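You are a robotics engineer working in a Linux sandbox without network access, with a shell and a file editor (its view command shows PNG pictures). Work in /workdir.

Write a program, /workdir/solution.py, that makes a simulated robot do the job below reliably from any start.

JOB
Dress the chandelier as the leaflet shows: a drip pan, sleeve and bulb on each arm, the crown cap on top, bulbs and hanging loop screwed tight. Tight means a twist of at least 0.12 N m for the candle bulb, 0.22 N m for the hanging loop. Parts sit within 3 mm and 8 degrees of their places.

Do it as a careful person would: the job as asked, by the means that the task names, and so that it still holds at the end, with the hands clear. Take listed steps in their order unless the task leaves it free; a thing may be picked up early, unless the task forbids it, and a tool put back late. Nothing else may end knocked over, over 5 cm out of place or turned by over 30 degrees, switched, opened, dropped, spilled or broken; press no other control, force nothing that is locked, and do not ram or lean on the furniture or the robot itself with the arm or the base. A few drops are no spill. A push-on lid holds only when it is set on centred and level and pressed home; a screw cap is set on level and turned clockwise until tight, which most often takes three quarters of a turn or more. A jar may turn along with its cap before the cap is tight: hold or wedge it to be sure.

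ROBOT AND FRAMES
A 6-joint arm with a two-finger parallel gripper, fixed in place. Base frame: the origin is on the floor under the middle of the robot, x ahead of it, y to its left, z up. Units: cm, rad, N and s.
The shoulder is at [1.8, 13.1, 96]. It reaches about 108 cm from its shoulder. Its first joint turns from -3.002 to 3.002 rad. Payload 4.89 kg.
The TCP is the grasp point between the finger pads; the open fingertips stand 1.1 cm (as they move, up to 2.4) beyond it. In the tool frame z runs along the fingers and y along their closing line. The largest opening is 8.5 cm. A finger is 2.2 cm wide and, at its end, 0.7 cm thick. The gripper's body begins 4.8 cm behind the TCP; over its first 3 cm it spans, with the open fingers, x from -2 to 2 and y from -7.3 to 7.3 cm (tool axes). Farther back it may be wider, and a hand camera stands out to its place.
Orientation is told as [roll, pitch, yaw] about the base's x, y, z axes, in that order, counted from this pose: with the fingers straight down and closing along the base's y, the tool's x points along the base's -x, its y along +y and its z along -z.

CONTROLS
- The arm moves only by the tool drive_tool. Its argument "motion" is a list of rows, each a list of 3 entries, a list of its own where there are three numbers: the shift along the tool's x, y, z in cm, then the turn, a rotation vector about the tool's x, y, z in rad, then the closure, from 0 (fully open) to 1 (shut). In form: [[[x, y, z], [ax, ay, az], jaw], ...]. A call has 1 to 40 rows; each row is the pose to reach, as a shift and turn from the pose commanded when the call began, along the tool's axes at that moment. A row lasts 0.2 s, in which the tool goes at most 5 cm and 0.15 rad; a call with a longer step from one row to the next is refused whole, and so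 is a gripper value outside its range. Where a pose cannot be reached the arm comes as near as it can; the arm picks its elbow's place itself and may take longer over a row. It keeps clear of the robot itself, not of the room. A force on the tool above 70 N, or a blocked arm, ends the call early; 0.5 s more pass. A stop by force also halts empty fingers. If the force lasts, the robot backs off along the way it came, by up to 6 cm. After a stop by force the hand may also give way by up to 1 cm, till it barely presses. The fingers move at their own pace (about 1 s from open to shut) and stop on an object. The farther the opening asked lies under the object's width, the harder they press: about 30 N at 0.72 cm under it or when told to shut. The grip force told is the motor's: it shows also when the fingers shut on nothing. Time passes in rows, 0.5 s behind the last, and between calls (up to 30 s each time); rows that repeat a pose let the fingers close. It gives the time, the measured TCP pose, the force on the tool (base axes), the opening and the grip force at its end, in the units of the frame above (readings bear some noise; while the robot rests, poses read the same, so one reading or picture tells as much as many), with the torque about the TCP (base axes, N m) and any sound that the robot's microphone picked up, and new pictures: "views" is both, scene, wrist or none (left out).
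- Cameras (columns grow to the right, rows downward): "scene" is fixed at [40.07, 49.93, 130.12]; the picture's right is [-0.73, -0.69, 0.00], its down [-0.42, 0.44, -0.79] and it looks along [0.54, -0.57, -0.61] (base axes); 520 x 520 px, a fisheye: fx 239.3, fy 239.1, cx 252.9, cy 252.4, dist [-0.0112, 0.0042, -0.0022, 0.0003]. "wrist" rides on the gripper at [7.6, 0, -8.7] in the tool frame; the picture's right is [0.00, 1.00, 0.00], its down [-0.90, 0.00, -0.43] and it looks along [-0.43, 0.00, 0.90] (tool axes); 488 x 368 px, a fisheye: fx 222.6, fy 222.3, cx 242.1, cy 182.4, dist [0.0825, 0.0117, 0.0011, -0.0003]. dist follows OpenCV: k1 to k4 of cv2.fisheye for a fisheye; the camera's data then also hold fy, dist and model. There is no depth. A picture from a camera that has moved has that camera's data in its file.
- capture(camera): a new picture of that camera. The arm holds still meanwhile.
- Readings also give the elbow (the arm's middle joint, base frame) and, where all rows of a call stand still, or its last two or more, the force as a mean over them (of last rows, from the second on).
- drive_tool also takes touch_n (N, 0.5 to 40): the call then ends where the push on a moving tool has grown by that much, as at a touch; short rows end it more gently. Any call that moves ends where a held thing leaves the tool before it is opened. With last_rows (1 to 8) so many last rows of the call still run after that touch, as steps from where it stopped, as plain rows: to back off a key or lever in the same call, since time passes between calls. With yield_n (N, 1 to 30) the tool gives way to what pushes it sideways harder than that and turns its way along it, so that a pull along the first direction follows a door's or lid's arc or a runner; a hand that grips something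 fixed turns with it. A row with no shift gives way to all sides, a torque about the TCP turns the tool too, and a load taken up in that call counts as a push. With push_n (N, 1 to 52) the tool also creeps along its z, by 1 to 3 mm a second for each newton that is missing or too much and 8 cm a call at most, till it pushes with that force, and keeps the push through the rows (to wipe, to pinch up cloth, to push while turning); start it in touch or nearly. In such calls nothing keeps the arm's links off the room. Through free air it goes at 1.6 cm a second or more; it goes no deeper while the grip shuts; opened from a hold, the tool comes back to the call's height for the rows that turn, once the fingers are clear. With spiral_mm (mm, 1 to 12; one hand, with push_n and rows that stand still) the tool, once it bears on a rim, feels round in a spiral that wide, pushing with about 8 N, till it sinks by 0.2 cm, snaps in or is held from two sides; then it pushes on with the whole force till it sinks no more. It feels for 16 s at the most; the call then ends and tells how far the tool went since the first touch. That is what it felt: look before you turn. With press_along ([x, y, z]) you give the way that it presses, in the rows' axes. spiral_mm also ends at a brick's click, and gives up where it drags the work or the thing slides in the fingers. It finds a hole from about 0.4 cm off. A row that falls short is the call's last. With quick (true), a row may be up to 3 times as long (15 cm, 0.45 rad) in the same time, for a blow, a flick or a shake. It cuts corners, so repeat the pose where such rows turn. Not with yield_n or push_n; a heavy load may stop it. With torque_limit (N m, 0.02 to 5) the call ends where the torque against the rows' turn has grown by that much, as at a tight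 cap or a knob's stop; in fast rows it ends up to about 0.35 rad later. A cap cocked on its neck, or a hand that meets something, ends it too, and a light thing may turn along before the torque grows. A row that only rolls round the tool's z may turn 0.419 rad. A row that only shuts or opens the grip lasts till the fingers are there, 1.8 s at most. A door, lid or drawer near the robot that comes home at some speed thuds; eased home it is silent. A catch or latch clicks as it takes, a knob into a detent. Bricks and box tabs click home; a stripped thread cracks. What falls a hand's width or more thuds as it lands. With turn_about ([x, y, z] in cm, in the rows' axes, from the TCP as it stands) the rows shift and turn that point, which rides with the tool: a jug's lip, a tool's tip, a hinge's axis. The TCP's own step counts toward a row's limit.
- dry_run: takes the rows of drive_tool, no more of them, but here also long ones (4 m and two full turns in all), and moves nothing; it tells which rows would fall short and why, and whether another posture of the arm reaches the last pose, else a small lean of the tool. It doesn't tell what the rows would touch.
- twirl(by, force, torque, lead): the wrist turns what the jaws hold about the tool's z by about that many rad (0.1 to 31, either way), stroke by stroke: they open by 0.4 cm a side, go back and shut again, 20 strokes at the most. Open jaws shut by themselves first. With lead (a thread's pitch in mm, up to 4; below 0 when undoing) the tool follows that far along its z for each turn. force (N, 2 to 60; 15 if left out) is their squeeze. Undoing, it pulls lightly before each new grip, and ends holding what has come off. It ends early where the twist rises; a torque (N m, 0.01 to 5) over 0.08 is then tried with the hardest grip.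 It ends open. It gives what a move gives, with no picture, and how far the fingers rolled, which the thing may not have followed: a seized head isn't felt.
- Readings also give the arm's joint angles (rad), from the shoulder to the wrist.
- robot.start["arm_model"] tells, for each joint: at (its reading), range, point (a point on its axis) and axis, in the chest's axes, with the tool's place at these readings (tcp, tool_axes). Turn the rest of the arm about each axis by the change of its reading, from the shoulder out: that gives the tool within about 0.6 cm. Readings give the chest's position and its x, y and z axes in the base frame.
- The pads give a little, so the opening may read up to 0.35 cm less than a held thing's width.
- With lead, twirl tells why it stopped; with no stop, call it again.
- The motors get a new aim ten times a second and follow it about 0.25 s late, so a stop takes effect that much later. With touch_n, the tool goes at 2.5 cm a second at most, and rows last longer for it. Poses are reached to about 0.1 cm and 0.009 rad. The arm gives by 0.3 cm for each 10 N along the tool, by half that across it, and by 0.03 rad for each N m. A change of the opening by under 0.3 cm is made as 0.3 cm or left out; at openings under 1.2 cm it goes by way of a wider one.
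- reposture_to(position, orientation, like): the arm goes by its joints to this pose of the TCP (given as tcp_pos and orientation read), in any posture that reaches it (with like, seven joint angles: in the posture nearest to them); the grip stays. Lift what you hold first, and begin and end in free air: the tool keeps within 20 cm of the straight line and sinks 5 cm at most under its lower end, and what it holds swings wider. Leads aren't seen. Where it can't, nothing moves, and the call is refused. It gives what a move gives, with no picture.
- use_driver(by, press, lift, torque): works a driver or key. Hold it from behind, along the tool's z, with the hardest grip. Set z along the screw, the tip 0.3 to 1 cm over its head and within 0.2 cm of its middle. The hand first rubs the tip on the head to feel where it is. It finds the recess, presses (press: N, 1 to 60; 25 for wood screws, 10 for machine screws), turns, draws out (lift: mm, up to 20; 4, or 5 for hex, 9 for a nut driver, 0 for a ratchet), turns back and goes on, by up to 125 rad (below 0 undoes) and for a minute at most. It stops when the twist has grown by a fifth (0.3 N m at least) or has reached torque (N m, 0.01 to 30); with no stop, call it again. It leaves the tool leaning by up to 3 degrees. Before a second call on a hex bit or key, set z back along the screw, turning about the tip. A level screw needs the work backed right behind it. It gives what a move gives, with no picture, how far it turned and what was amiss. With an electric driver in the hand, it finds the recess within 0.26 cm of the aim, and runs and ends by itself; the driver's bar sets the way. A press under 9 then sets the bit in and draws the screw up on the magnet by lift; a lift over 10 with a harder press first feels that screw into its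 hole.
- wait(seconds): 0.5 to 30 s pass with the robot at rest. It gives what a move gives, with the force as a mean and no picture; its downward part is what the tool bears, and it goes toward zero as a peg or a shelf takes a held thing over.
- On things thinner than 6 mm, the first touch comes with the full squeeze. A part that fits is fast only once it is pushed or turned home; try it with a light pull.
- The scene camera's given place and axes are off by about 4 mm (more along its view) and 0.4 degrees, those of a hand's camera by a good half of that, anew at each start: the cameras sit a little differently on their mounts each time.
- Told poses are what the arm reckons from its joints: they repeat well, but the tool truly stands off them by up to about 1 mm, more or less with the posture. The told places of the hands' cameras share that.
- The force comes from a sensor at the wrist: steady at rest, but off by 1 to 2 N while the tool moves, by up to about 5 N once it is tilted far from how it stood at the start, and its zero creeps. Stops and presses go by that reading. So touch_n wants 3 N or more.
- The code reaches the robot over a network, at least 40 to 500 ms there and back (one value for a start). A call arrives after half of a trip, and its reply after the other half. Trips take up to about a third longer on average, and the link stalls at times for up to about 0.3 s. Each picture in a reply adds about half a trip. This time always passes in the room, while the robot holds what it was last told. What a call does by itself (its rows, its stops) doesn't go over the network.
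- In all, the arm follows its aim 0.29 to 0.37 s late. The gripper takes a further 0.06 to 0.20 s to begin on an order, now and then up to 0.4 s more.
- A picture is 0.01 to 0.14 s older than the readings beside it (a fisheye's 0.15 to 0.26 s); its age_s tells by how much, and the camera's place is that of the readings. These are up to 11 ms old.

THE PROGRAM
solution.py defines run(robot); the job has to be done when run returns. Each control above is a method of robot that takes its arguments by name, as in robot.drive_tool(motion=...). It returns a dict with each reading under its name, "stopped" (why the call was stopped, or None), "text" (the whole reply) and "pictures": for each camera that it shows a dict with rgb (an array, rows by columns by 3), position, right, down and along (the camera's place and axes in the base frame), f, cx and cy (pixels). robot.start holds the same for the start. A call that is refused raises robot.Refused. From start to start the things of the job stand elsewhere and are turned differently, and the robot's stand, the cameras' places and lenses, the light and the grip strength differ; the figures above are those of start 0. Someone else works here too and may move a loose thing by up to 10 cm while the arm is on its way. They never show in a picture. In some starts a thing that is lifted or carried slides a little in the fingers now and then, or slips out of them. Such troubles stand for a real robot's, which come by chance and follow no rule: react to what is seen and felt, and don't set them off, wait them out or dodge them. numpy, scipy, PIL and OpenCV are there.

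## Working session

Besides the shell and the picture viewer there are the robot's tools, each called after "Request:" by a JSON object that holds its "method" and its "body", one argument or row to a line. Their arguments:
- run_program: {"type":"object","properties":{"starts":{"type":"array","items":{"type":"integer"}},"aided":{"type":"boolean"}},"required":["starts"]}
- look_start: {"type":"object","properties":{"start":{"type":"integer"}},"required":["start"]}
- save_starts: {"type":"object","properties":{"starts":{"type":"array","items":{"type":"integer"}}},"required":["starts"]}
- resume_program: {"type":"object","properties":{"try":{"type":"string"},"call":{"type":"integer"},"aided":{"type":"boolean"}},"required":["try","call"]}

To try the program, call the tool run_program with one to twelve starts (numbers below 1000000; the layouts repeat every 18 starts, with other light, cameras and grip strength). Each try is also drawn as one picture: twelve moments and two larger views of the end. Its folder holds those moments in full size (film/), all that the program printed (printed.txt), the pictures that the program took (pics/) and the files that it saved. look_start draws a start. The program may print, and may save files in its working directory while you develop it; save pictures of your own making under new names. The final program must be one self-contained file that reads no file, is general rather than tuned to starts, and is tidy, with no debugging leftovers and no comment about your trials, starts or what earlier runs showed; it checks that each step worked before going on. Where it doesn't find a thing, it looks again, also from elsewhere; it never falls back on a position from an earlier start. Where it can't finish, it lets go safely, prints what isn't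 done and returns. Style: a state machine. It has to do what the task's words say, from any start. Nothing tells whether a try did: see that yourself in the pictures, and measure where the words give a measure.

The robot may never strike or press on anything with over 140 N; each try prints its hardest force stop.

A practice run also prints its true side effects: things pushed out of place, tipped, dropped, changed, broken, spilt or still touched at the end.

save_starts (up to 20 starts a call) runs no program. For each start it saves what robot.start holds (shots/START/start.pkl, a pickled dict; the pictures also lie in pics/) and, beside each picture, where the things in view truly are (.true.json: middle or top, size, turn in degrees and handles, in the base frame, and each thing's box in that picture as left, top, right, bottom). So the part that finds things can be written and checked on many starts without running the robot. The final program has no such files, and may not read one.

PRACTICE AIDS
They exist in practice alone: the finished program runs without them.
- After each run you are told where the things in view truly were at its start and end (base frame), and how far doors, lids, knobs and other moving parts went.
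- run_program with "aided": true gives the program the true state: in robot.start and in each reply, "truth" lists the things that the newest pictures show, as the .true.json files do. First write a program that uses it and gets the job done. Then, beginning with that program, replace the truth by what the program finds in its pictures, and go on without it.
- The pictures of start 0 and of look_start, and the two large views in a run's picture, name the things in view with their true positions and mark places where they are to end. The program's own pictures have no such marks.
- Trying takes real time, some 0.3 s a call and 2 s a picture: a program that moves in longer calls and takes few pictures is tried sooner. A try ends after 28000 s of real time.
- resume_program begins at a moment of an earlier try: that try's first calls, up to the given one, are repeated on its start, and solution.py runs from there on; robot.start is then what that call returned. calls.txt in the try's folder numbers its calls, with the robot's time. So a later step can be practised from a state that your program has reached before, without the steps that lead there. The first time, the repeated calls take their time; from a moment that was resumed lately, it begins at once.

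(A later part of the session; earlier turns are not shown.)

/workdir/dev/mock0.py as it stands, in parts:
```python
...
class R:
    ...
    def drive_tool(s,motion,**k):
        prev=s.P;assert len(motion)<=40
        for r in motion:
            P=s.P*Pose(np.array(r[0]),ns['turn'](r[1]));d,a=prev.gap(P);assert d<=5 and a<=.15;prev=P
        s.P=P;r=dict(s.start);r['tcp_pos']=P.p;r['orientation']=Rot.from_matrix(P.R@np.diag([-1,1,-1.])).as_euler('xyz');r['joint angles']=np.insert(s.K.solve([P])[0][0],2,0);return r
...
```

```bash
cd /workdir/runs/017_start11; ls; ls film pics | head -30; grep -n "== screw" log.txt; awk '/== screw/{f=1} f' log.txt | cut -c1-260 | head -120
```

```text
calls.txt
film
film.png
log.txt
pics
printed.txt
rec.pkl
solution.py
film:
00_0s.png
01_41s.png
02_67s.png
03_109s.png
04_140s.png
05_207s.png
06_267s.png
07_374s.png
08_470s.png
09_655s.png
10_782s.png
11_896s.png

pics:
000_scene.json
000_scene.png
000_wrist.json
000_wrist.png
004_wrist.json
004_wrist.png
006_wrist.json
006_wrist.png
009_wrist.json
009_wrist.png
011_wrist.json
011_wrist.png
014_wrist.json
014_wrist.png
017_wrist.json
350:== screw call 259 clock 711.4 candle bulb fitted 9
== screw call 259 clock 711.4 candle bulb fitted 9
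   #260 n3 [ 70.84  -8.55 100.26] e [ 0.   -0.08 -0.01] [-5 -7 -1] F [ 1.5 -1.3 -2.4] T [0.44 0.1  0.2 ] w 5.04 0.0 
   #261 n7 [ 70.78  -8.55 107.22] e [-0.06 -0.08 -0.05] [-5 -7 -1] F [ 1.2 -1.9 -2.3] T [0.5  0.05 0.16] w 5.04 0.1 
   #262 n31 [ 71.48  -5.24 101.8 ] e [-0.02 -0.08 -0.04] [ 4 -8 -2] F [-0.2 -0.1  0.1] T [ 0.   -0.02 -0.05] w 5.04 0.1 
   fit pic63 candle bulb match 0.66 seen 1.00 at [71.49 -5.13 94.43] moved [0.02 0.03 0.03] [-0.  -0.4 -0. ] T[71.4, -5.1, 94.4] -100.0 0 d=[-0.09  0.03 -0.03]
   #264 n18 touch_n=8 [71.54 -5.14 95.87] e [ 0.01 -0.01  0.03] [-3 -2 -2] F [-0.1  0.  -0.2] T [-0.01 -0.02 -0.02] w 5.04 0.0 
   #265 n2 [71.54 -5.14 95.88] e [ 0.01 -0.01  0.04] [-1 -3 -2] F [0.3 0.  0.2] T [-0.01  0.03 -0.02] w 5.04 0.1 
   #266 n3 [71.54 -5.14 95.89] e [ 0.01 -0.01  0.05] [-1 -3 -2] F [ 0.  -0.1 -0.3] T [-0.01  0.   -0.04] w 3.43 15.7 
   #267 n32 torque_limit=0.07600000000000001 [71.3  -5.07 95.76] e [-0.23  0.06  0.03] [1 7 1] F [-7.1  0.3  0.9] T [0.14 0.18 0.01] w 3.43 15.8 
   #268 n32 torque_limit=0.07600000000000001 [71.55 -5.07 95.64] e [0.02 0.06 0.02] [ 2 -1  1] F [ 1.5  2.3 -0.2] T [-0.05 -0.05  0.01] w 3.43 16.7 
   #269 n5 torque_limit=0.07600000000000001 [71.56 -5.11 95.63] e [0.03 0.02 0.02] [0 0 0] F [-0.4 -0.5 -0.3] T [ 0.03 -0.04 -0.01] w 3.43 16.0 
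   #270 n3 [71.56 -5.1  95.63] e [0.03 0.03 0.02] [0 2 0] F [-0.3  0.3  0. ] T [-0.04 -0.04 -0.02] w 5.04 0.1 
   #271 n33 [71.54 -5.13 95.63] e [ 0.01 -0.    0.02] [-1 -3  1] F [-0.3  0.1 -0.1] T [-0.01 -0.04 -0.03] w 5.04 0.1 
   #272 n32 [71.56 -5.11 95.63] e [0.03 0.02 0.02] [ 0 -3  5] F [-0.2  0.1 -0.3] T [-0.03 -0.02 -0.02] w 5.04 0.0 
   #273 n5 [71.56 -5.1  95.63] e [0.03 0.03 0.02] [0 0 3] F [ 0.   0.2 -0.1] T [-0.02  0.01 -0.02] w 5.04 0.1 
   #274 n3 [71.54 -5.15 95.65] e [ 0.01 -0.02  0.04] [0 0 1] F [ 0.  -0.7 -0.3] T [ 0.04  0.03 -0.05] w 3.43 15.7 
   #275 n32 torque_limit=0.07600000000000001 [71.33 -5.07 95.52] e [-0.2   0.06  0.02] [-1  5  1] F [-6.9  0.3  1. ] T [0.07 0.21 0.01] w 3.43 16.5 
   #276 n32 torque_limit=0.07600000000000001 [71.52 -5.08 95.43] e [-0.01  0.05  0.04] [ 2  0 -1] F [-0.5  3.2 -0.1] T [ 0.06  0.08 -0.03] w 3.43 16.5 
   #277 n5 torque_limit=0.07600000000000001 [71.52 -5.11 95.42] e [-0.01  0.02  0.05] [0 0 7] F [ 0.1 -0.3 -0.1] T [-0.02  0.05  0.01] w 3.43 15.1 
   #278 n3 [71.52 -5.11 95.42] e [-0.01  0.02  0.05] [ 0  0 -2] F [ 0.2 -0.4 -0.4] T [ 0.03  0.03 -0.02] w 5.04 0.1 
   #279 n33 [71.49 -5.12 95.41] e [-0.04  0.01  0.04] [-1 -3 -1] F [ 0.2 -0.6 -0.4] T [ 0.07  0.03 -0.02] w 5.04 0.1 
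   #280 n32 [71.51 -5.1  95.38] e [-0.02  0.03  0.01] [-2 -2  1] F [ 0.3 -0.2 -0.5] T [ 0.01  0.04 -0.04] w 5.04 0.0 
   #281 n5 [71.51 -5.09 95.38] e [-0.02  0.04  0.01] [-2 -4  3] F [ 0.3 -0.5 -0.6] T [ 0.05  0.04 -0.04] w 5.04 0.0 
   #282 n3 [71.53 -5.13 95.37] e [ 0. -0. -0.] [-4 -3  1] F [ 0.4 -0.5 -0.3] T [ 0.02  0.06 -0.04] w 3.41 16.1 
   #283 n32 torque_limit=0.07600000000000001 [71.33 -5.08 95.27] e [-0.2   0.05  0.01] [ 1  7 -1] F [-6.1  0.   0.5] T [0.22 0.23 0.02] w 3.41 16.5 
   #284 n32 torque_limit=0.07600000000000001 [71.54 -5.08 95.17] e [0.01 0.05 0.02] [-2  0  3] F [-2.4  0.4 -0.3] T [0.02 0.04 0.  ] w 3.41 16.2 
   #285 n5 torque_limit=0.07600000000000001 [71.55 -5.11 95.15] e [0.02 0.02 0.01] [-1  0  3] F [-2.6  0.9 -0.3] T [-0.01  0.05 -0.01] w 3.41 16.4 
   #286 n3 [71.55 -5.11 95.15] e [0.02 0.02 0.01] [-1  0  3] F [ 0.5 -0.3 -0.7] T [ 0.04  0.07 -0.02] w 5.04 0.0 
   #287 n33 [71.58 -5.11 95.17] e [0.05 0.02 0.03] [-6 -3 -1] F [ 0.5 -0.3 -0.4] T [ 0.03  0.06 -0.05] w 5.04 0.0 
   #288 n32 [71.54 -5.13 95.16] e [ 0.01 -0.    0.02] [-1 -4  3] F [ 0.2 -0.5 -0.6] T [ 0.06  0.03 -0.02] w 5.04 0.1 
   #289 n5 [71.54 -5.12 95.16] e [0.01 0.01 0.02] [ 1 -3  1] F [ 0.6 -0.3 -0.7] T [ 0.02  0.1  -0.04] w 5.04 0.0 
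   #290 n3 [71.5  -5.12 95.17] e [-0.03  0.01  0.03] [-1 -3  1] F [ 0.1 -0.6 -0.6] T [ 0.05  0.04 -0.04] w 3.43 17.5 
   #291 n32 torque_limit=0.07600000000000001 [71.46 -5.16 95.14] e [-0.07 -0.03 -0.  ] [  -4    0 2139] F [ 0.3 -0.8 -0.7] T [ 0.05  0.07 -0.08] w 3.43 17.8 stopped in row 9: the torque grew by the amount asked; the commanded pose is now the measured one
   #292 n32 torque_limit=0.07600000000000001 [71.45 -5.16 95.14] e [-0.08 -0.03 -0.  ] [  -5    3 2684] F [ 0.2 -1.3 -0.3] T [ 0.08  0.09 -0.11] w 3.43 17.5 stopped in row 3: the torque grew by the amount asked; the commanded pose is now the measured one
   #293 n32 torque_limit=0.07600000000000001 [71.45 -5.17 95.14] e [-0.08 -0.04 -0.  ] [  -4    1 2749] F [ 0.  -0.8 -0.8] T [ 0.05  0.07 -0.13] w 3.43 17.6 stopped in row 3: the torque grew by the amount asked; the commanded pose is now the measured one
   #294 n31 torque_limit=0.07600000000000001 [71.45 -5.17 95.14] e [-0.08 -0.04 -0.  ] [  -1    2 2705] F [-0.2 -1.3 -0.6] T [ 0.11  0.   -0.15] w 3.43 17.5 stopped in row 3: the torque grew by the amount asked; the commanded pose is now the measured one
   #295 n32 torque_limit=0.07600000000000001 [71.45 -5.17 95.14] e [-0.08 -0.04 -0.  ] [  -4    1 2778] F [ 0.2 -0.7 -0.5] T [ 0.04  0.06 -0.16] w 3.43 17.8 stopped in row 3: the torque grew by the amount asked; the commanded pose is now the measured one
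   #296 n31 torque_limit=0.07600000000000001 [71.44 -5.18 95.14] e [-0.09 -0.05 -0.  ] [  -4    1 2747] F [ 0.3 -0.7 -0.9] T [ 0.06  0.05 -0.18] w 3.43 17.6 stopped in row 2: the torque grew by the amount asked; the commanded pose is now the measured one
   #297 n31 torque_limit=0.07600000000000001 [71.44 -5.18 95.14] e [-0.09 -0.05 -0.  ] [  -4    1 2731] F [ 0.5 -0.4 -0.4] T [ 0.04  0.06 -0.18] w 3.43 17.3 stopped in row 2: the torque grew by the amount asked; the commanded pose is now the measured one
   #298 n30 torque_limit=0.07600000000000001 [71.44 -5.18 95.14] e [-0.09 -0.05 -0.  ] [  -4    1 2701] F [ 0.5 -1.1 -0.3] T [ 0.16  0.09 -0.2 ] w 3.43 17.9 stopped in row 2: the torque grew by the amount asked; the commanded pose is now the measured one
   #299 n31 torque_limit=0.07600000000000001 [71.44 -5.18 95.14] e [-0.09 -0.05 -0.  ] [  -4    1 2773] F [ 0.3 -0.3 -0.8] T [ 0.03  0.04 -0.21] w 3.43 17.0 stopped in row 2: the torque grew by the amount asked; the commanded pose is now the measured one
   #300 n30 torque_limit=0.07600000000000001 [71.43 -5.19 95.14] e [-0.1  -0.06 -0.  ] [  -3    0 2747] F [ 0.2 -0.4 -0.6] T [ 0.04  0.04 -0.22] w 3.43 17.8 stopped in row 2: the torque grew by the amount asked; the commanded pose is now the measured one
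   #301 n30 torque_limit=0.07600000000000001 [71.43 -5.19 95.14] e [-0.1  -0.06 -0.  ] [  -4    2 2729] F [ 0.2 -0.2 -0.5] T [ 0.01  0.07 -0.23] w 3.43 17.9 stopped in row 2: the torque grew by the amount asked; the commanded pose is now the measured one
   #302 n29 torque_limit=0.07600000000000001 [71.43 -5.19 95.13] e [-0.1  -0.06 -0.01] [  -3    0 2703] F [ 0.1  0.2 -0.6] T [-0.04  0.03 -0.25] w 3.43 17.9 stopped in row 2: the torque grew by the amount asked; the commanded pose is now the measured one
   #303 n29 torque_limit=0.07600000000000001 [71.43 -5.19 95.13] e [-0.1  -0.06 -0.01] [  -4    2 2766] F [ 0.5 -0.5 -0.5] T [ 0.07  0.07 -0.23] w 3.41 17.2 stopped in row 2: the torque grew by the amount asked; the commanded pose is now the measured one
   #304 n29 torque_limit=0.07600000000000001 [71.42 -5.19 95.13] e [-0.11 -0.06 -0.01] [  -3    2 2739] F [ 0.9 -0.3 -0.8] T [ 0.05  0.13 -0.24] w 3.41 15.1 stopped in row 2: the torque grew by the amount asked; the commanded pose is now the measured one
   #305 n28 torque_limit=0.07600000000000001 [71.42 -5.19 95.13] e [-0.11 -0.06 -0.01] [  -3    2 2715] F [ 0.5 -0.3 -1.4] T [ 0.05  0.07 -0.24] w 3.41 15.2 stopped in row 2: the torque grew by the amount asked; the commanded pose is now the measured one
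   #306 n28 torque_limit=0.07600000000000001 [71.42 -5.19 95.13] e [-0.11 -0.06 -0.01] [  -1    3 2690] F [ 0.  -0.7 -0.9] T [ 0.09  0.01 -0.26] w 3.43 14.9 stopped in row 2: the torque grew by the amount asked; the commanded pose is now the measured one
   #307 n28 torque_limit=0.07600000000000001 [71.42 -5.18 95.13] e [-0.11 -0.05 -0.01] [  -3    2 2763] F [ 1.3 -0.2 -1.1] T [ 0.03  0.22 -0.25] w 3.43 15.2 stopped in row 2: the torque grew by the amount asked; the commanded pose is now the measured one
   #308 n28 torque_limit=0.07600000000000001 [71.42 -5.18 95.13] e [-0.11 -0.05 -0.01] [  -1    3 2745] F [ 0.6 -0.6 -1. ] T [ 0.09  0.09 -0.23] w 3.43 15.4 stopped in row 2: the torque grew by the amount asked; the commanded pose is now the measured one
   #309 n27 torque_limit=0.07600000000000001 [71.41 -5.18 95.13] e [-0.12 -0.05 -0.01] [  -1    3 2716] F [ 0.2 -0.7 -0.6] T [ 0.1   0.03 -0.22] w 3.43 15.9 stopped in row 2: the torque grew by the amount asked; the commanded pose is now the measured one
   #310 n27 torque_limit=0.07600000000000001 [71.41 -5.18 95.13] e [-0.12 -0.05 -0.01] [  -1    3 2698] F [ 0.5 -0.7 -0.7] T [ 0.1   0.06 -0.25] w 3.43 15.8 stopped in row 2: the torque grew by the amount asked; the commanded pose is now the measured one
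   #311 n27 torque_limit=0.07600000000000001 [71.41 -5.18 95.13] e [-0.12 -0.05 -0.01] [   0    3 2752] F [ 0.2 -0.5 -0.7] T [ 0.1   0.04 -0.23] w 3.48 16.4 stopped in row 2: the torque grew by the amount asked; the commanded pose is now the measured one
   #312 n27 torque_limit=0.07600000000000001 [71.41 -5.18 95.13] e [-0.12 -0.05 -0.01] [   0    3 2738] F [ 0.4 -0.2 -1. ] T [ 0.02  0.06 -0.23] w 3.48 17.2 stopped in row 2: the torque grew by the amount asked; the commanded pose is now the measured one
   #313 n26 torque_limit=0.07600000000000001 [71.41 -5.18 95.13] e [-0.12 -0.05 -0.01] [   0    3 2714] F [ 0.3 -0.4 -0.4] T [ 0.08  0.05 -0.25] w 3.48 16.2 stopped in row 2: the torque grew by the amount asked; the commanded pose is now the measured one
   #314 n26 torque_limit=0.07600000000000001 [71.41 -5.18 95.13] e [-0.12 -0.05 -0.01] [   0    3 2691] F [ 0.8 -0.4 -1.1] T [ 0.05  0.1  -0.24] w 3.48 16.4 stopped in row 2: the torque grew by the amount asked; the commanded pose is now the measured one
   #315 n26 torque_limit=0.07600000000000001 [71.4  -5.17 95.13] e [-0.13 -0.04 -0.01] [   0    3 2747] F [ 0.3  0.1 -1. ] T [ 0.02  0.03 -0.25] w 3.43 15.7 stopped in row 2: the torque grew by the amount asked; the commanded pose is now the measured one
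   #316 n25 torque_limit=0.07600000000000001 [71.4  -5.17 95.12] e [-0.13 -0.04 -0.02] [   0    3 2724] F [ 0.7 -0.1 -1.2] T [ 0.02  0.1  -0.23] w 3.43 16.1 stopped in row 2: the torque grew by the amount asked; the commanded pose is now the measured one
   #317 n25 torque_limit=0.07600000000000001 [71.4  -5.17 95.13] e [-0.13 -0.04 -0.01] [   0    1 2694] F [ 0.4 -0.4 -0.8] T [ 0.05  0.05 -0.22] w 3.43 15.6 stopped in row 2: the torque grew by the amount asked; the commanded pose is now the measured one
   #318 n25 torque_limit=0.07600000000000001 [71.4  -5.17 95.12] e [-0.13 -0.04 -0.02] [   0    3 2757] F [ 0.5 -0.8 -0.5] T [ 0.1   0.08 -0.24] w 3.43 15.8 stopped in row 2: the torque grew by the amount asked; the commanded pose is now the measured one
   #319 n25 torque_limit=0.07600000000000001 [71.4  -5.17 95.13] e [-0.13 -0.04 -0.01] [   0    3 2728] F [ 0.4 -0.6 -1.2] T [ 0.08  0.03 -0.21] w 3.41 14.7 stopped in row 2: the torque grew by the amount asked; the commanded pose is now the measured one
   #320 n24 torque_limit=0.07600000000000001 [71.39 -5.17 95.13] e [-0.14 -0.04 -0.01] [  -3    3 2706] F [ 0.7 -0.2 -0.8] T [ 0.03  0.1  -0.24] w 3.41 15.0 stopped in row 2: the torque grew by the amount asked; the commanded pose is now the measured one
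   #321 n3 [71.39 -5.17 95.13] e [0. 0. 0.] [ 1  2 14] F [ 0.2 -0.9 -0.9] T [ 0.11  0.03 -0.03] w 5.04 0.0 
   #322 n25 [71.56 -5.07 95.13] e [ 0.03  0.06 -0.01] [   -1    -3 -1300] F [ 0.4 -0.5 -0.7] T [ 0.06  0.07 -0.04] w 5.04 0.1 
!! MISHAP screw Refused('row 1 steps farther than a row can; nothing moved')
== finish call 322 clock 892.1 candle bulb fitted 9
   #323 n13 touch_n=15 [74.12 -6.48 99.5 ] e [-0.06  0.1  -0.04] [-2  6  1] F [-0.1 -0.1 -0.6] T [ 0.    0.01 -0.05] w 5.04 0.1 
```

```bash
cd /workdir/runs/017_start11; awk '/== align/{f=1} /== choose|== screw/{f=0} f' log.txt | grep -v "n3 \[" | sed -e 's/stopped in row/row/; s/: the push.*//; s/: a touch.*//' | cut -c1-190 | sed -n 1,135p
```

```text
== align call 47 clock 120.7 drip pan fitted 0
   fit pic21 drip pan match 0.73 seen 0.69 at [75.   -5.66 93.34] moved [0.02 0.03 0.04] [-0.2 -0.7  0. ] T[74.9, -5.7, 93.3] 155.0 0 d=[-0.1  -0.04 -0.04]
   fit pic21 socket match 0.76 seen 1.00 at [71.54 -5.11 74.01] moved [0.04 0.05 0.01] [ 0.  0. -0.] 
   #49 n4 [71.61 -5.19 93.1 ] e [ 0.02 -0.04 -0.02] [ 1 -4 -9] F [0.6 0.  0.3] T [-0.01  0.08 -0.01] w 5.39 16.1 
== insert call 49 clock 122.6 drip pan fitted 0
   #51 n18 touch_n=6 [71.57 -5.13 90.6 ] e [-0.02  0.02  0.08] [5 4 9] F [0.1 0.1 0.5] T [-0.03  0.01 -0.01] w 5.39 15.6 
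   #52 n16 touch_n=7 [71.59 -5.12 86.2 ] e [0.   0.03 0.02] [5 4 9] F [0.2 0.2 0.7] T [-0.06  0.04  0.  ] w 5.39 15.8 
   #54 n13 touch_n=15 [71.64 -5.17 91.24] e [ 0.01 -0.01  0.06] [-1  8  9] F [0.3 0.2 0.6] T [-0.03  0.04 -0.01] w 7.15 0.1 
== check call 54 clock 137.8 drip pan fitted 1
   fit pic22 drip pan match 0.89 seen 0.82 at [71.48 -5.07 83.79] moved [-0.02  0.09  0.19] [ 0.1 -0.4 -0. ] T[71.4, -5.1, 83.6] 155.0 0 d=[-0.08 -0.03 -0.19]
== align call 66 clock 177.9 drip pan fitted 1
   fit pic25 drip pan match 0.70 seen 0.69 at [48.18 -5.25 93.04] moved [ 0.13  0.01 -0.07] [0.  0.5 0. ] T[48.1, -5.2, 93.1] 43.0 0 d=[-0.08  0.05  0.06]
   fit pic25 socket match 0.76 seen 1.00 at [51.69 -5.16 74.  ] moved [-0.01  0.    0.  ] [ 0. -0. -0.] 
   #68 n4 [51.54 -5.16 93.1 ] e [ 0.03  0.01 -0.07] [-2  2  0] F [-0.3  0.3  0.3] T [-0.05 -0.03 -0.02] w 5.43 17.7 
== insert call 68 clock 179.8 drip pan fitted 1
   #70 n19 touch_n=6 [51.49 -5.17 90.57] e [-0.02 -0.    0.  ] [-2  4 -1] F [-0.2  0.3  0.7] T [-0.07 -0.03 -0.01] w 5.43 17.2 
   #71 n16 touch_n=7 [51.46 -5.13 86.13] e [-0.05  0.04  0.01] [-2  4 -1] F [-0.3  0.   0.4] T [-0.02 -0.06  0.  ] w 5.43 18.0 
   #73 n13 touch_n=15 [51.43 -5.11 91.07] e [-0.03  0.06 -0.05] [-2  4 -1] F [-0.4 -0.1  0.1] T [ 0.   -0.07 -0.03] w 7.15 0.2 
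== check call 73 clock 195.2 drip pan fitted 2
   fit pic26 drip pan match 0.85 seen 0.82 at [51.78 -5.14 83.77] moved [0.07 0.03 0.17] [ 0.2  0.6 -0. ] T[51.7, -5.1, 83.6] 44.0 0 d=[-0.08  0.04 -0.17]
== align call 87 clock 238.0 drip pan fitted 2
   fit pic29 drip pan match 0.67 seen 0.72 at [ 52.2  -21.68  93.14] moved [ 0.02 -0.08 -0.  ] [ 1.2 -0.2 -0. ] T[52.1, -21.7, 93.1] 80.0 0 d=[-0.1  -0.02 -0.04]
   fit pic29 socket match 0.69 seen 1.00 at [ 51.68 -24.94  74.  ] moved [-0.03  0.02  0.  ] [ 0. -0.  0.] 
   #89 n4 [ 51.61 -24.75  93.11] e [-0.06  0.03 -0.02] [ 3 -3 -1] F [0.1 0.3 0.5] T [-0.05  0.02 -0.02] w 5.61 17.8 
== insert call 89 clock 240.0 drip pan fitted 2
   #91 n18 touch_n=6 [ 51.67 -24.76  90.76] e [-0.    0.02  0.23] [-5  3  0] F [-0.9  0.5  5.4] T [0.01 0.05 0.  ] w 5.61 17.8 
   #92 n16 touch_n=7 [ 51.71 -24.79  86.18] e [ 0.04 -0.01  0.03] [-5  3  0] F [0.  0.6 0.6] T [-0.1  -0.01 -0.01] w 5.61 17.2 
   #94 n13 touch_n=15 [ 51.74 -24.67  91.15] e [0.05 0.02 0.01] [-5  3  0] F [0.1 0.  0.1] T [-0.02  0.01 -0.02] w 7.19 0.1 
== check call 94 clock 255.1 drip pan fitted 3
   fit pic30 drip pan match 0.89 seen 0.83 at [ 51.7  -24.91  83.75] moved [-0.    0.05  0.15] [ 0.1 -0.3  0. ] T[51.6, -24.8, 83.6] 78.0 0 d=[-0.1   0.11 -0.15]
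== align call 108 clock 300.7 drip pan fitted 3
   fit pic33 drip pan match 0.72 seen 0.71 at [ 70.31 -21.8   93.3 ] moved [ 0.04 -0.02  0.01] [0.5 0.2 0. ] T[70.3, -21.8, 93.3] 32.0 1 d=[-0.01 -0.   -0.  ]
   fit pic33 socket match 0.69 seen 1.00 at [ 71.49 -24.93  74.  ] moved [-0.02  0.03  0.  ] [0. 0. 0.] 
   #110 n4 [ 71.38 -24.74  93.25] e [-0.03  0.08  0.03] [-2 -1  1] F [-0.8  1.  -0.1] T [-0.18 -0.09  0.  ] w 5.48 17.8 
== insert call 110 clock 302.6 drip pan fitted 3
   #111 n4 [ 71.47 -24.8   92.57] e [ 0.06  0.02 -0.05] [-2 -1  1] F [-0.9  0.9  0.4] T [-0.13 -0.13  0.01] w 5.48 17.2 
   #112 n18 touch_n=6 [ 71.42 -24.84  90.66] e [ 0.01 -0.02  0.04] [-2 -1  1] F [-0.2  0.7  0.4] T [-0.09 -0.04 -0.02] w 5.48 17.6 
   #113 n16 touch_n=7 [ 71.38 -24.84  86.3 ] e [-0.03 -0.02  0.05] [4 4 1] F [-0.7  0.5  0.4] T [-0.07 -0.07  0.02] w 5.48 17.6 
   #115 n13 touch_n=15 [ 71.02 -23.93  91.7 ] e [-0.06 -0.03  0.04] [4 4 1] F [-0.8  0.4  0.3] T [-0.06 -0.12 -0.01] w 7.19 0.1 
== check call 115 clock 318.0 drip pan fitted 4
   fit pic34 drip pan match 0.91 seen 0.83 at [ 71.51 -24.94  83.79] moved [-0.    0.01  0.19] [-0.   0.2  0. ] T[71.4, -24.9, 83.6] 34.0 0 d=[-0.11  0.04 -0.19]
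== align call 128 clock 355.8 candle sleeve fitted 4
   fit pic37 candle sleeve match 0.64 seen 0.68 at [68.57 -6.93 95.91] moved [ 0.12  0.02 -0.06] [ 0.2 -0.5 -0. ] T[68.6, -6.8, 96.0] -20.0 0 d=[0.03 0.13 0.09]
   fit pic37 socket match 0.28 seen 1.00 at [71.5  -5.17 74.  ] moved [-0.   -0.01  0.  ] [0. 0. 0.] 
   #130 n4 [71.56 -5.12 98.23] e [ 0.02 -0.01  0.03] [ 4 -1  1] F [0.2 0.  1. ] T [-0.01  0.02 -0.02] w 2.49 17.8 
== insert call 130 clock 357.8 candle sleeve fitted 4
   #131 n4 [71.53 -5.13 97.62] e [-0.01 -0.02  0.02] [5 2 0] F [0.5 0.  1.4] T [-0.02  0.03  0.01] w 2.49 17.9 
   #132 n18 touch_n=6 [71.53 -5.08 95.67] e [-0.01  0.03  0.07] [-7 -1  1] F [0.6 0.  1.2] T [-0.02  0.05 -0.02] w 2.49 17.3 
   #133 n18 touch_n=7 [71.5  -5.13 90.54] e [-0.04 -0.02  0.03] [-8  1 -1] F [-5.4 -0.2  3.6] T [-0.03  0.02  0.  ] w 2.49 17.4 
   #135 n12 touch_n=15 [72.36 -4.67 95.47] e [ 0.03 -0.01  0.04] [-7 -1  1] F [ 0.7 -0.1  0.6] T [-0.01  0.05 -0.04] w 4.07 0.0 
== check call 135 clock 373.8 candle sleeve fitted 5
   fit pic38 candle sleeve match 0.88 seen 1.00 at [71.52 -5.22 86.84] moved [-0.   -0.07  0.14] [-0.2  0.4 -0. ] T[71.4, -5.1, 86.7] -21.0 0 d=[-0.12  0.12 -0.14]
== align call 149 clock 423.4 candle sleeve fitted 5
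   fit pic41 candle sleeve match 0.93 seen 0.59 at [53.52 -2.15 95.9 ] moved [ 0.03 -0.04 -0.08] [-0.1 -0.  -0. ] T[53.3, -2.3, 96.0] 110.0 0 d=[-0.22 -0.15  0.1 ]
   fit pic41 socket match 0.34 seen 1.00 at [51.72 -5.13 74.  ] moved [0.01 0.03 0.  ] [ 0. -0. -0.] 
   #151 n4 [51.46 -5.52 96.55] e [ 0.01 -0.01 -0.01] [-3 -2  0] F [-0.2 -0.9 -1. ] T [ 0.21 -0.04  0.02] w 2.44 15.2 
== insert call 151 clock 425.3 candle sleeve fitted 5
   #153 n18 touch_n=6 [51.5  -5.53 95.87] e [ 0.05 -0.02  1.91] [4 1 0] F [-0.5 -0.6 -0.2] T [ 0.17 -0.12  0.  ] w 2.44 15.6 row 5: the force on the tool changed by as much as was asked; the
   #154 n8 [53.21 -2.52 98.08] e [-0.04 -0.    0.  ] [ 0 -5  3] F [-0.8 -1.  -1.1] T [ 0.23 -0.15 -0.03] w 2.44 15.5 
== align call 154 clock 430.8 candle sleeve fitted 5
   fit pic42 candle sleeve match 0.93 seen 0.59 at [53.49 -2.16 95.93] moved [ 0.02  0.03 -0.02] [ 0.2 -0.  -0. ] T[53.3, -2.3, 96.0] 110.0 0 d=[-0.19 -0.14  0.07]
   fit pic42 socket match 0.32 seen 1.00 at [51.71 -5.12 74.  ] moved [0.   0.04 0.  ] [ 0. -0. -0.] 
   #156 n4 [51.46 -5.46 96.57] e [ 0.02  0.06 -0.01] [ 0  7 -1] F [ 0.1 -0.6 -1. ] T [0.16 0.   0.01] w 2.44 15.7 
== insert call 156 clock 432.7 candle sleeve fitted 5
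   #158 n18 touch_n=6 [51.4  -5.56 95.9 ] e [-0.04 -0.04  1.92] [-4 -2 -1] F [-0.5 -0.6 -0.1] T [ 0.13 -0.08 -0.02] w 2.44 15.0 row 5: the force on the tool changed by as much as was asked; 
   #159 n8 [53.25 -2.45 98.08] e [-0.    0.07  0.  ] [ 7 -1  2] F [-0.6 -1.2 -1.1] T [ 0.25 -0.1   0.  ] w 2.44 15.9 
== align call 159 clock 438.2 candle sleeve fitted 5
   fit pic43 candle sleeve match 0.94 seen 0.59 at [53.52 -2.08 95.95] moved [-0.01 -0.01  0.02] [-0.1  0.1 -0. ] T[53.3, -2.3, 96.0] 110.0 1 d=[-0.22 -0.22  0.05]
   fit pic43 socket match 0.31 seen 1.00 at [51.71 -5.14 74.  ] moved [0.01 0.03 0.  ] [ 0. -0.  0.] 
   #161 n4 [51.42 -5.59 96.56] e [-0.02 -0.07 -0.  ] [-4  1 -1] F [ 0.  -0.7 -1.3] T [ 0.21 -0.03  0.03] w 2.44 15.9 
== insert call 161 clock 440.3 candle sleeve fitted 5
   #162 n4 [51.45 -5.55 95.96] e [ 0.01 -0.03 -0.  ] [-6 -1  0] F [ 0.  -1.1 -0.7] T [ 0.21 -0.03  0.04] w 2.44 16.0 
   #163 n18 touch_n=6 [51.42 -5.57 95.89] e [-0.02 -0.05  1.93] [1 3 0] F [-0.3 -1.  -0.8] T [ 0.23 -0.09  0.  ] w 2.44 15.7 row 5: the force on the tool changed by as much as was asked; the
   #164 n8 [53.25 -2.42 98.1 ] e [-0.    0.1   0.02] [1 2 2] F [-0.3 -0.8 -1.2] T [ 0.2  -0.09  0.01] w 2.44 15.2 
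== align call 164 clock 446.0 candle sleeve fitted 5
   fit pic44 candle sleeve match 0.94 seen 0.59 at [53.52 -2.07 95.95] moved [ 0.02 -0.01 -0.01] [-0. -0. -0.] T[53.3, -2.2, 96.1] 110.0 0 d=[-0.22 -0.13  0.15]
   fit pic44 socket match 0.30 seen 1.00 at [51.7  -5.14 74.  ] moved [-0.    0.02  0.  ] [ 0. -0. -0.] 
   #166 n4 [51.44 -5.55 96.59] e [ 0.01 -0.04  0.01] [-5 -4 -2] F [-0.1 -0.5 -1.1] T [ 0.18 -0.04  0.03] w 2.44 16.3 
== insert call 166 clock 447.9 candle sleeve fitted 5
   #167 n4 [51.45 -5.54 95.91] e [ 0.02 -0.03 -0.07] [ 4 -2  0] F [-0.3 -1.  -1. ] T [ 0.22 -0.09  0.03] w 2.44 15.5 
   #168 n18 touch_n=6 [51.44 -5.55 95.87] e [ 0.01 -0.04  1.89] [ 4 -2  0] F [-0.3 -0.5 -0.2] T [ 0.15 -0.1  -0.01] w 2.44 15.9 row 5: the force on the tool changed by as much as was asked; 
   #169 n8 [53.21 -2.46 98.07] e [-0.04  0.06 -0.01] [-5  1  0] F [-0.6 -0.9 -1.2] T [ 0.21 -0.11  0.02] w 2.44 15.3 
!! MISHAP insert Mishap('the candle sleeve does not go on')
== recover call 169 clock 453.6 candle sleeve fitted 5
== carry call 169 clock 453.6 candle sleeve fitted 5
   #170 n39 [55.57  9.68 88.94] e [-0.03  0.06 -0.03] [1 5 0] F [-0.3 -0.1 -0.1] T [ 0.   -0.05  0.  ] w 2.44 16.1 
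   #171 n36 [54.75 24.07 85.75] e [-0.06  0.04 -0.03] [0 6 3] F [-2.   1.2 -1.2] T [-0.2  -0.29  0.02] w 2.44 15.8 
== set_down call 171 clock 470.3 candle sleeve fitted 5
   #172 n14 touch_n=6 [54.79 24.06 80.78] e [-0.02  0.03  0.  ] [0 6 3] F [-2.2  1.8 -0.7] T [-0.25 -0.27  0.02] w 2.44 15.8 
   #173 n14 touch_n=5 [54.76 24.06 79.62] e [-0.05  0.03  0.14] [1 5 3] F [-1.9  1.4  0.3] T [-0.16 -0.25  0.01] w 2.44 15.9 row 14: the force on the tool changed by as much as was asked; th
   #175 n14 touch_n=15 [52.67 25.83 84.4 ] e [ 0.   -0.01  0.02] [0 0 0] F [-2.   1.1 -1.5] T [-0.21 -0.3   0.01] w 4.07 0.1 
   fit pic45 candle sleeve match 0.94 seen 1.00 at [55.02 23.9  77.63] moved [-0.03  0.17 -0.  ] [ 0. -0.  0.] T[54.8, 23.9, 77.5] 10.0 0 d=[-0.22  0.   -0.13]
== align call 185 clock 514.2 candle sleeve fitted 5
   fit pic48 candle sleeve match 0.75 seen 0.66 at [52.32 -1.74 96.  ] moved [ 0.06 -0.05 -0.03] [-0.2 -0.1  0. ] T[52.2, -1.8, 96.0] 96.0 0 d=[-0.12 -0.06 -0.  ]
   fit pic48 socket match 0.44 seen 1.00 at [51.73 -5.12 74.  ] moved [0.02 0.04 0.  ] [0. 0. 0.] 
   #187 n4 [51.65 -5.36 98.15] e [ 0.   -0.09 -0.01] [-1 -2  0] F [ 0.  -0.4 -0.4] T [ 0.07 -0.01  0.  ] w 2.35 17.7 
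== insert call 187 clock 516.1 candle sleeve fitted 5
   #189 n19 touch_n=6 [51.66 -5.22 95.53] e [ 0.01  0.05 -0.03] [-1 -2  0] F [ 0.  -0.7  0.5] T [0.09 0.   0.  ] w 2.35 17.0 
   #190 n18 touch_n=7 [51.67 -5.24 90.48] e [ 0.02  0.03 -0.02] [-1 -2  0] F [ 0.3 -0.3  0.4] T [ 0.02  0.05 -0.02] w 2.35 17.6 
   #192 n12 touch_n=15 [51.55 -6.15 95.37] e [ 0.05 -0.01 -0.05] [ 4  4 -1] F [-0.1 -0.3 -0.4] T [ 0.07 -0.01 -0.03] w 4.07 0.1 
== check call 192 clock 531.7 candle sleeve fitted 6
   fit pic49 candle sleeve match 0.66 seen 1.00 at [51.73 -5.18 86.49] moved [ 0.02  0.01 -0.21] [ 0.5 -0.  -0. ] T[51.6, -5.1, 86.7] 98.0 0 d=[-0.13  0.08  0.21]
== align call 205 clock 570.0 candle sleeve fitted 6
   fit pic52 candle sleeve match 0.52 seen 0.68 at [ 53.59 -21.98  95.93] moved [ 0.05  0.   -0.01] [ 0.2 -0.2  0. ] T[53.5, -22.0, 96.0] -169.0 1 d=[-0.09 -0.02  0.07]
   fit pic52 socket match 0.28 seen 1.00 at [ 51.73 -24.94  74.  ] moved [0.02 0.02 0.  ] [-0.  0.  0.] 
   #207 n4 [ 51.58 -25.05  98.2 ] e [-0.03  0.02  0.02] [-2  0 -1] F [ 0.1 -0.2 -0.1] T [0.03 0.02 0.  ] w 2.49 17.1 
== insert call 207 clock 571.9 candle sleeve fitted 6
   #208 n4 [ 51.68 -25.12  97.62] e [ 0.07 -0.05  0.04] [-2  0 -1] F [-0.4 -0.3 -0.2] T [ 0.04 -0.07 -0.03] w 2.49 17.2 
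   #209 n19 touch_n=6 [ 51.68 -25.12  97.59] e [ 0.07 -0.05  2.01] [-2  0 -1] F [-0.1 -0.5  0.3] T [ 0.05 -0.04 -0.02] w 2.49 17.8 row 4: the force on the tool changed by as much as was aske
   #210 n8 [ 53.38 -22.07  99.78] e [-0.01 -0.01  0.02] [ 3 -2  3] F [ 0.  -0.8 -0.4] T [ 0.12 -0.01  0.  ] w 2.49 17.8 
== align call 210 clock 577.5 candle sleeve fitted 6
   fit pic53 candle sleeve match 0.62 seen 0.69 at [ 53.52 -21.96  96.02] moved [ 0.04 -0.01 -0.02] [ 0.1 -0.1  0. ] T[53.4, -22.0, 96.0] -169.0 1 d=[-0.12 -0.04 -0.02]
   fit pic53 socket match 0.25 seen 1.00 at [ 51.73 -24.94  74.  ] moved [0.02 0.02 0.  ] [-0.  0.  0.] 
   #212 n4 [ 51.53 -25.    98.17] e [-0.06  0.04 -0.03] [ 0 -3  0] F [-0.1  0.   0. ] T [0.   0.01 0.01] w 2.49 17.6 
== insert call 212 clock 579.4 candle sleeve fitted 6
   #214 n18 touch_n=6 [ 51.58 -25.06  95.68] e [-0.01 -0.02  0.08] [2 1 1] F [0.9 2.2 0.6] T [ 0.2  -0.01  0.01] w 2.49 17.0 
   #215 n18 touch_n=7 [ 51.63 -25.02  90.62] e [0.04 0.02 0.09] [0 0 1] F [-0.4  4.4  1. ] T [ 0.12 -0.07  0.  ] w 2.49 17.5 
   #217 n12 touch_n=15 [ 51.22 -25.84  95.52] e [ 0.04 -0.06  0.06] [-2  0  0] F [-0.3 -0.4 -0.8] T [ 0.08 -0.05 -0.02] w 4.07 0.1 
== check call 217 clock 595.2 candle sleeve fitted 7
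   fit pic54 candle sleeve match 0.89 seen 1.00 at [ 51.72 -24.88  86.81] moved [0.01 0.11 0.11] [0.5 0.1 0. ] T[51.6, -24.9, 86.7] -170.0 0 d=[-0.12 -0.02 -0.11]
== align call 232 clock 644.2 candle sleeve fitted 7
   fit pic57 candle sleeve match 0.74 seen 0.63 at [ 68.23 -25.54  96.11] moved [ 0.15  0.02 -0.04] [ 0.2 -0.9  0. ] T[68.3, -25.5, 96.0] -149.0 0 d=[ 0.07  0.04 -0.11]
   fit pic57 socket match 0.39 seen 1.00 at [ 71.46 -24.97  74.01] moved [-0.05 -0.01  0.01] [ 0. -0. -0.] 
   #234 n4 [ 71.55 -24.89  98.16] e [-0.05  0.04 -0.01] [0 0 0] F [0.7 0.  0.4] T [-0.05  0.08 -0.02] w 2.31 17.5 
== insert call 234 clock 646.1 candle sleeve fitted 7
   #236 n18 touch_n=6 [ 71.54 -24.92  95.53] e [-0.06  0.01 -0.04] [0 0 0] F [1.  0.5 0.5] T [-0.11  0.15 -0.01] w 2.31 17.8 
   #237 n18 touch_n=7 [ 71.54 -24.92  93.  ] e [-0.06  0.01  2.5 ] [0 6 1] F [0.5 0.  0.1] T [-0.02  0.12 -0.03] w 2.31 17.2 row 11: the force on the tool changed by as much as was asked; th
   #239 n12 touch_n=15 [ 72.58 -24.8   97.88] e [ 0.08 -0.05 -0.02] [0 0 0] F [1.2 0.2 0.1] T [-0.04  0.16 -0.02] w 4.11 0.0 
== check call 239 clock 660.0 candle sleeve fitted 8
   fit pic58 candle sleeve match 0.91 seen 1.00 at [ 71.47 -25.02  86.82] moved [-0.04 -0.07  0.12] [-0.2  0.1 -0. ] T[71.4, -24.9, 86.7] -143.0 0 d=[-0.07  0.12 -0.12]
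== align call 252 clock 700.0 candle bulb fitted 8
   fit pic61 candle bulb match 0.36 seen 0.47 at [72.11 -1.68 97.77] moved [ 0.   -0.03 -0.02] [-0.2  0.   0. ] T[72.1, -1.7, 97.7] -102.0 1 d=[-0.01 -0.02 -0.07]
   fit pic61 sleeved socket match 0.77 seen 0.77 at [71.5  -5.16 73.98] moved [-0.01 -0.   -0.02] [ 0. -0.  0.] 
   #254 n4 [71.25 -6.24 96.89] e [-0.05  0.01 -0.01] [-1  2  0] F [ 1.9 -1.5 -2.2] T [0.44 0.17 0.24] w 3.48 15.8 
== insert call 254 clock 701.9 candle bulb fitted 8
```

```bash
cd /workdir; sed -n 150,156p runs/017_start11/calls.txt | cut -c1-250; cat > solution.py <<'E'
import numpy as np
from scipy.spatial.transform import Rotation
def show(r):
    print(r['text'][:900]); print([ (t['centre'],t['tilt']) for t in r.get('truth',[]) if 'sleeve' in t['name']])
def run(robot):
    s=robot.start; R=Rotation.from_euler('xyz',s['orientation']).as_matrix()*(-1,1,-1)
    c=1-2.05/8.5
    print(s['tcp_pos'],s['orientation'])
    r=robot.drive_tool(motion=[[[0,0,0],[0,0,0],c]]*3,push_n=8,spiral_mm=4,press_along=(R.T@[0,0,-1]).tolist(),views='wrist');show(r)
E
```

```text
150 423.6 s capture
151 425.3 s drive_tool
152 426.8 s drive_tool
153 428.4 s drive_tool
154 430.8 s drive_tool
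155 431.0 s capture
156 432.7 s drive_tool
```

Request:
{"method": "resume_program", "body": {
  "try": "017_start11",
  "call": 152,
  "aided": true
}}

```text
start 11: the program ran to its end; ended at 436 s after 1 calls; force stops 0; side effects: ch sleeve2 is still touched; picture: runs/018_start11/film.png
truly, at the start (base frame, cm): drip pan middle [45.4, -2.1, 74.8], turned 32.0 degrees; candle sleeve middle [43.1, 17.0, 77.5], turned -74.0 degrees; drip pan middle [49.3, 31.5, 74.8], turned 3.0 degrees; candle sleeve middle [60.1, -2.2, 77.5], turned 21.0 degrees; drip pan middle [50.1, 20.9, 74.8], turned 80.0 degrees; candle sleeve middle [52.9, -17.6, 77.5], turned 10.0 degrees; drip pan middle [80.4, -22.0, 74.8], turned 155.0 degrees; candle sleeve middle [66.5, 29.0, 77.5], turned 140.0 degrees; crown cap middle [64.2, -54.7, 74.7], turned 27.0 degrees; candle bulb middle [52.1, -56.7, 75.7], turned -126.0 degrees; candle bulb middle [77.6, -50.2, 75.7], turned 101.0 degrees; candle bulb middle [64.2, -6.0, 75.7], turned 60.0 degrees; candle bulb middle [52.2, -48.9, 75.7], turned -146.0 degrees; hanging loop middle [80.9, -39.0, 75.0], turned 45.0 degrees
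truly, at the end (base frame, cm): drip pan middle [71.4, -24.9, 83.6], turned 34.0 degrees; candle sleeve middle [43.1, 17.0, 77.5], turned -74.0 degrees; drip pan middle [51.7, -5.1, 83.6], turned 44.0 degrees; candle sleeve middle [60.1, -2.2, 77.5], turned 21.0 degrees; candle sleeve middle [51.6, -5.1, 86.8], turned 110.0 degrees; drip pan middle [71.4, -5.1, 83.6], turned 155.0 degrees; candle sleeve middle [71.4, -5.1, 86.7], turned -21.0 degrees; crown cap middle [64.2, -54.7, 74.7], turned 27.0 degrees; candle bulb middle [77.6, -50.2, 75.7], turned 101.0 degrees; candle bulb middle [64.2, -6.0, 75.7], turned 60.0 degrees; hanging loop middle [80.9, -39.0, 75.0], turned 45.0 degrees; peg board middle [59.0, 7.5, 75.3], turned -90.0 degrees; bulb block middle [59.0, -38.5, 75.3], turned -90.0 degrees; chandelier leaflet middle [91.8, 12.5, 87.3], turned -95.0 degrees
[51.49, -5.51, 95.94] [0.007, -0.534, 1.031]
clock: 435.8
tcp_pos: [51.49, -5.34, 88.78]
orientation: [0.002, -0.532, 1.035]
contact_force: [-0.4, -0.5, -0.2]
mean force: [-0.52, -0.42, 1.57]
torque: [0.19, -0.05, 0.01]
gripper_width: 2.44
gripper_force: 15.8
joint angles: [-0.707, 0.061, 0.0, 2.297, 2.257, 1.047, -1.77]
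elbow: [8.4, -1.12, 138.41]
joints allow a turn about the tool's z of: [4.712, -1.222]
the tool went since the first touch: [0.02, 0.19, -7.09]
chest position: [-0.01, -0.0, 96.0]
chest axes: [[1.0, 0.0, 0.0], [0.0, 1.0, 0.0], [0.0, 0.0, 1.0]]
stopped in row 3: it sank and bears again, or is held from two sides; the commanded pose is now the measured one
[([43.1, 17.0, 77.5], 0), ([60.1, -2.2, 77.5], 0), ([51.6, -5.1, 86.8], 0), ([71.4, -5.1, 86.7], 0)]
```

```bash
cd /workdir/runs/017_start11; sed -n 326,350p log.txt | cut -c1-220; cd /workdir; cat > solution.py <<'E'
import numpy as np
from scipy.spatial.transform import Rotation
def run(robot):
    s=robot.start; R=Rotation.from_euler('xyz',s['orientation']).as_matrix()*(-1,1,-1)
    c=1-3.0/8.5
    def show(tag,r):
        print(tag,r['tcp_pos'],r['contact_force'],r.get('the tool went since the first touch'),(r['stopped'] or '')[:70],[(t['centre'].tolist() if hasattr(t['centre'],'tolist') else t['centre'],t['tilt']) for t in r.get('truth',[]) if 'bulb' in t['name'] and t['centre'][2]>85])
    def go(d,n,**k):
        return robot.drive_tool(motion=[[(R.T@np.array(d)*min(1,(i+1)/n)).tolist(),[0,0,0],c] for i in range(n+1)],views='wrist',**k)
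    p0=np.array(s['tcp_pos']);p=p0
    for off in ((0,0),(.35,0),(0,.35),(-.35,0),(0,-.35)):
        r=go(p0+(*off,0)-p,3);show(f'over {off}',r)
        r=go((0,0,-2.2),18,touch_n=6);show('  touch',r)
        r=robot.drive_tool(motion=[[[0,0,0],[0,0,0],c]]*3,push_n=6,spiral_mm=4,press_along=(R.T@[0,0,-1]).tolist(),views='wrist');show('  spiral',r)
        r=go((0,0,1.8),5);p=np.array(r['tcp_pos'])
E
```

```text
   #242 n39 [ 54.95 -47.3   84.08] e [-0.02  0.12 -0.11] [ 3 -5 -3] F [-0.1 -0.8 -1.4] T [ 0.24 -0.05  0.03] w 5.24 0.0 
   #243 n9 [ 50.39 -51.18  82.35] e [-0.02  0.11 -0.14] [ 1 -5 -7] F [-0.2 -0.2 -2. ] T [ 0.26 -0.13 -0.02] w 5.24 0.1 
   fit pic59 candle bulb match 0.89 seen 1.00 at [ 52.27 -48.97  75.73] moved [0.07 0.08 0.  ] [-0.   0.   0.1] T[52.2, -48.9, 75.7] -146.0 90 d=[-0.07  0.07 -0.03]
   #245 n18 touch_n=8 [ 51.77 -49.62  76.84] e [ 0.01 -0.01 -0.01] [6 2 1] F [-0.2 -1.2 -2. ] T [ 0.34 -0.1   0.06] w 5.24 0.1 
== grip call 245 clock 677.9 candle bulb fitted 8
   fit pic60 candle bulb match 0.83 seen 0.76 at [ 52.26 -48.97  75.73] moved [-0.01  0.    0.  ] [-0.   0.   0.1] T[52.2, -48.9, 75.7] -146.0 90 d=[-0.06  0.07 -0.03]
   #247 n3 [ 51.79 -49.58  76.85] e [ 0.03  0.03 -0.  ] [6 2 1] F [-0.2 -0.8 -1.8] T [ 0.29 -0.09  0.05] w 3.48 16.1 
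   #248 n14 touch_n=15 [ 51.77 -49.54  82.95] e [ 0.01  0.07 -0.  ] [6 2 1] F [-0.2 -0.9 -3. ] T [ 0.35 -0.17  0.01] w 3.48 15.6 
== carry call 248 clock 684.5 candle bulb fitted 8
   #249 n7 [ 51.79 -49.67  89.91] e [ 0.03 -0.06 -0.04] [6 2 1] F [-0.6 -0.7 -2.8] T [ 0.34 -0.19  0.01] w 3.48 16.0 
   #250 n36 [ 71.14 -13.28 102.37] e [ 0.03  0.04 -0.02] [7 2 6] F [ 0.8 -2.3 -2.6] T [0.52 0.   0.15] w 3.48 15.4 
   #251 n10 [ 71.86  -2.77 105.51] e [-0.07  0.05  0.02] [3 2 0] F [ 1.2 -2.4 -2.6] T [0.55 0.06 0.2 ] w 3.48 15.7 
   #252 n7 [71.91 -2.77 98.55] e [-0.02  0.05  0.06] [ 3  2 -1] F [ 1.5 -1.8 -2.1] T [0.46 0.1  0.22] w 3.48 16.4 
== align call 252 clock 700.0 candle bulb fitted 8
   fit pic61 candle bulb match 0.36 seen 0.47 at [72.11 -1.68 97.77] moved [ 0.   -0.03 -0.02] [-0.2  0.   0. ] T[72.1, -1.7, 97.7] -102.0 1 d=[-0.01 -0.02 -0.07]
   fit pic61 sleeved socket match 0.77 seen 0.77 at [71.5  -5.16 73.98] moved [-0.01 -0.   -0.02] [ 0. -0.  0.] 
   #254 n4 [71.25 -6.24 96.89] e [-0.05  0.01 -0.01] [-1  2  0] F [ 1.9 -1.5 -2.2] T [0.44 0.17 0.24] w 3.48 15.8 
== insert call 254 clock 701.9 candle bulb fitted 8
   #255 n3 [71.36 -6.3  96.3 ] e [ 0.06 -0.05 -0.  ] [-1  2  1] F [ 1.5 -1.6 -2.3] T [0.45 0.1  0.21] w 3.48 15.9 
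   #256 n13 touch_n=6 [71.24 -6.18 95.28] e [-0.06  0.07  0.37] [0 4 3] F [-1.7 -0.1 -0.8] T [0.46 0.09 0.25] w 3.48 16.2 stopped in row 10: the force on the tool changed by as much as was asked; the commanded pose now l
   #257 n3 [71.3  -6.22 95.3 ] e [ 0.06 -0.04  0.02] [-6 -8 -3] F [ 1.4 -1.8 -1.9] T [0.47 0.09 0.21] w 5.04 0.0 
   #258 n13 touch_n=15 [ 70.83  -8.56 100.27] e [-0.01 -0.09  0.  ] [-6 -8 -3] F [ 1.6 -1.4 -2.2] T [0.43 0.1  0.21] w 5.04 0.1 
== check call 258 clock 711.4 candle bulb fitted 9
   fit pic62 candle bulb match 0.53 seen 1.00 at [71.46 -5.21 94.49] moved [-0.05 -0.05  0.09] [0.  0.1 0. ] T[71.4, -5.1, 94.4] -100.0 0 d=[-0.06  0.11 -0.09]
== screw call 259 clock 711.4 candle bulb fitted 9
```

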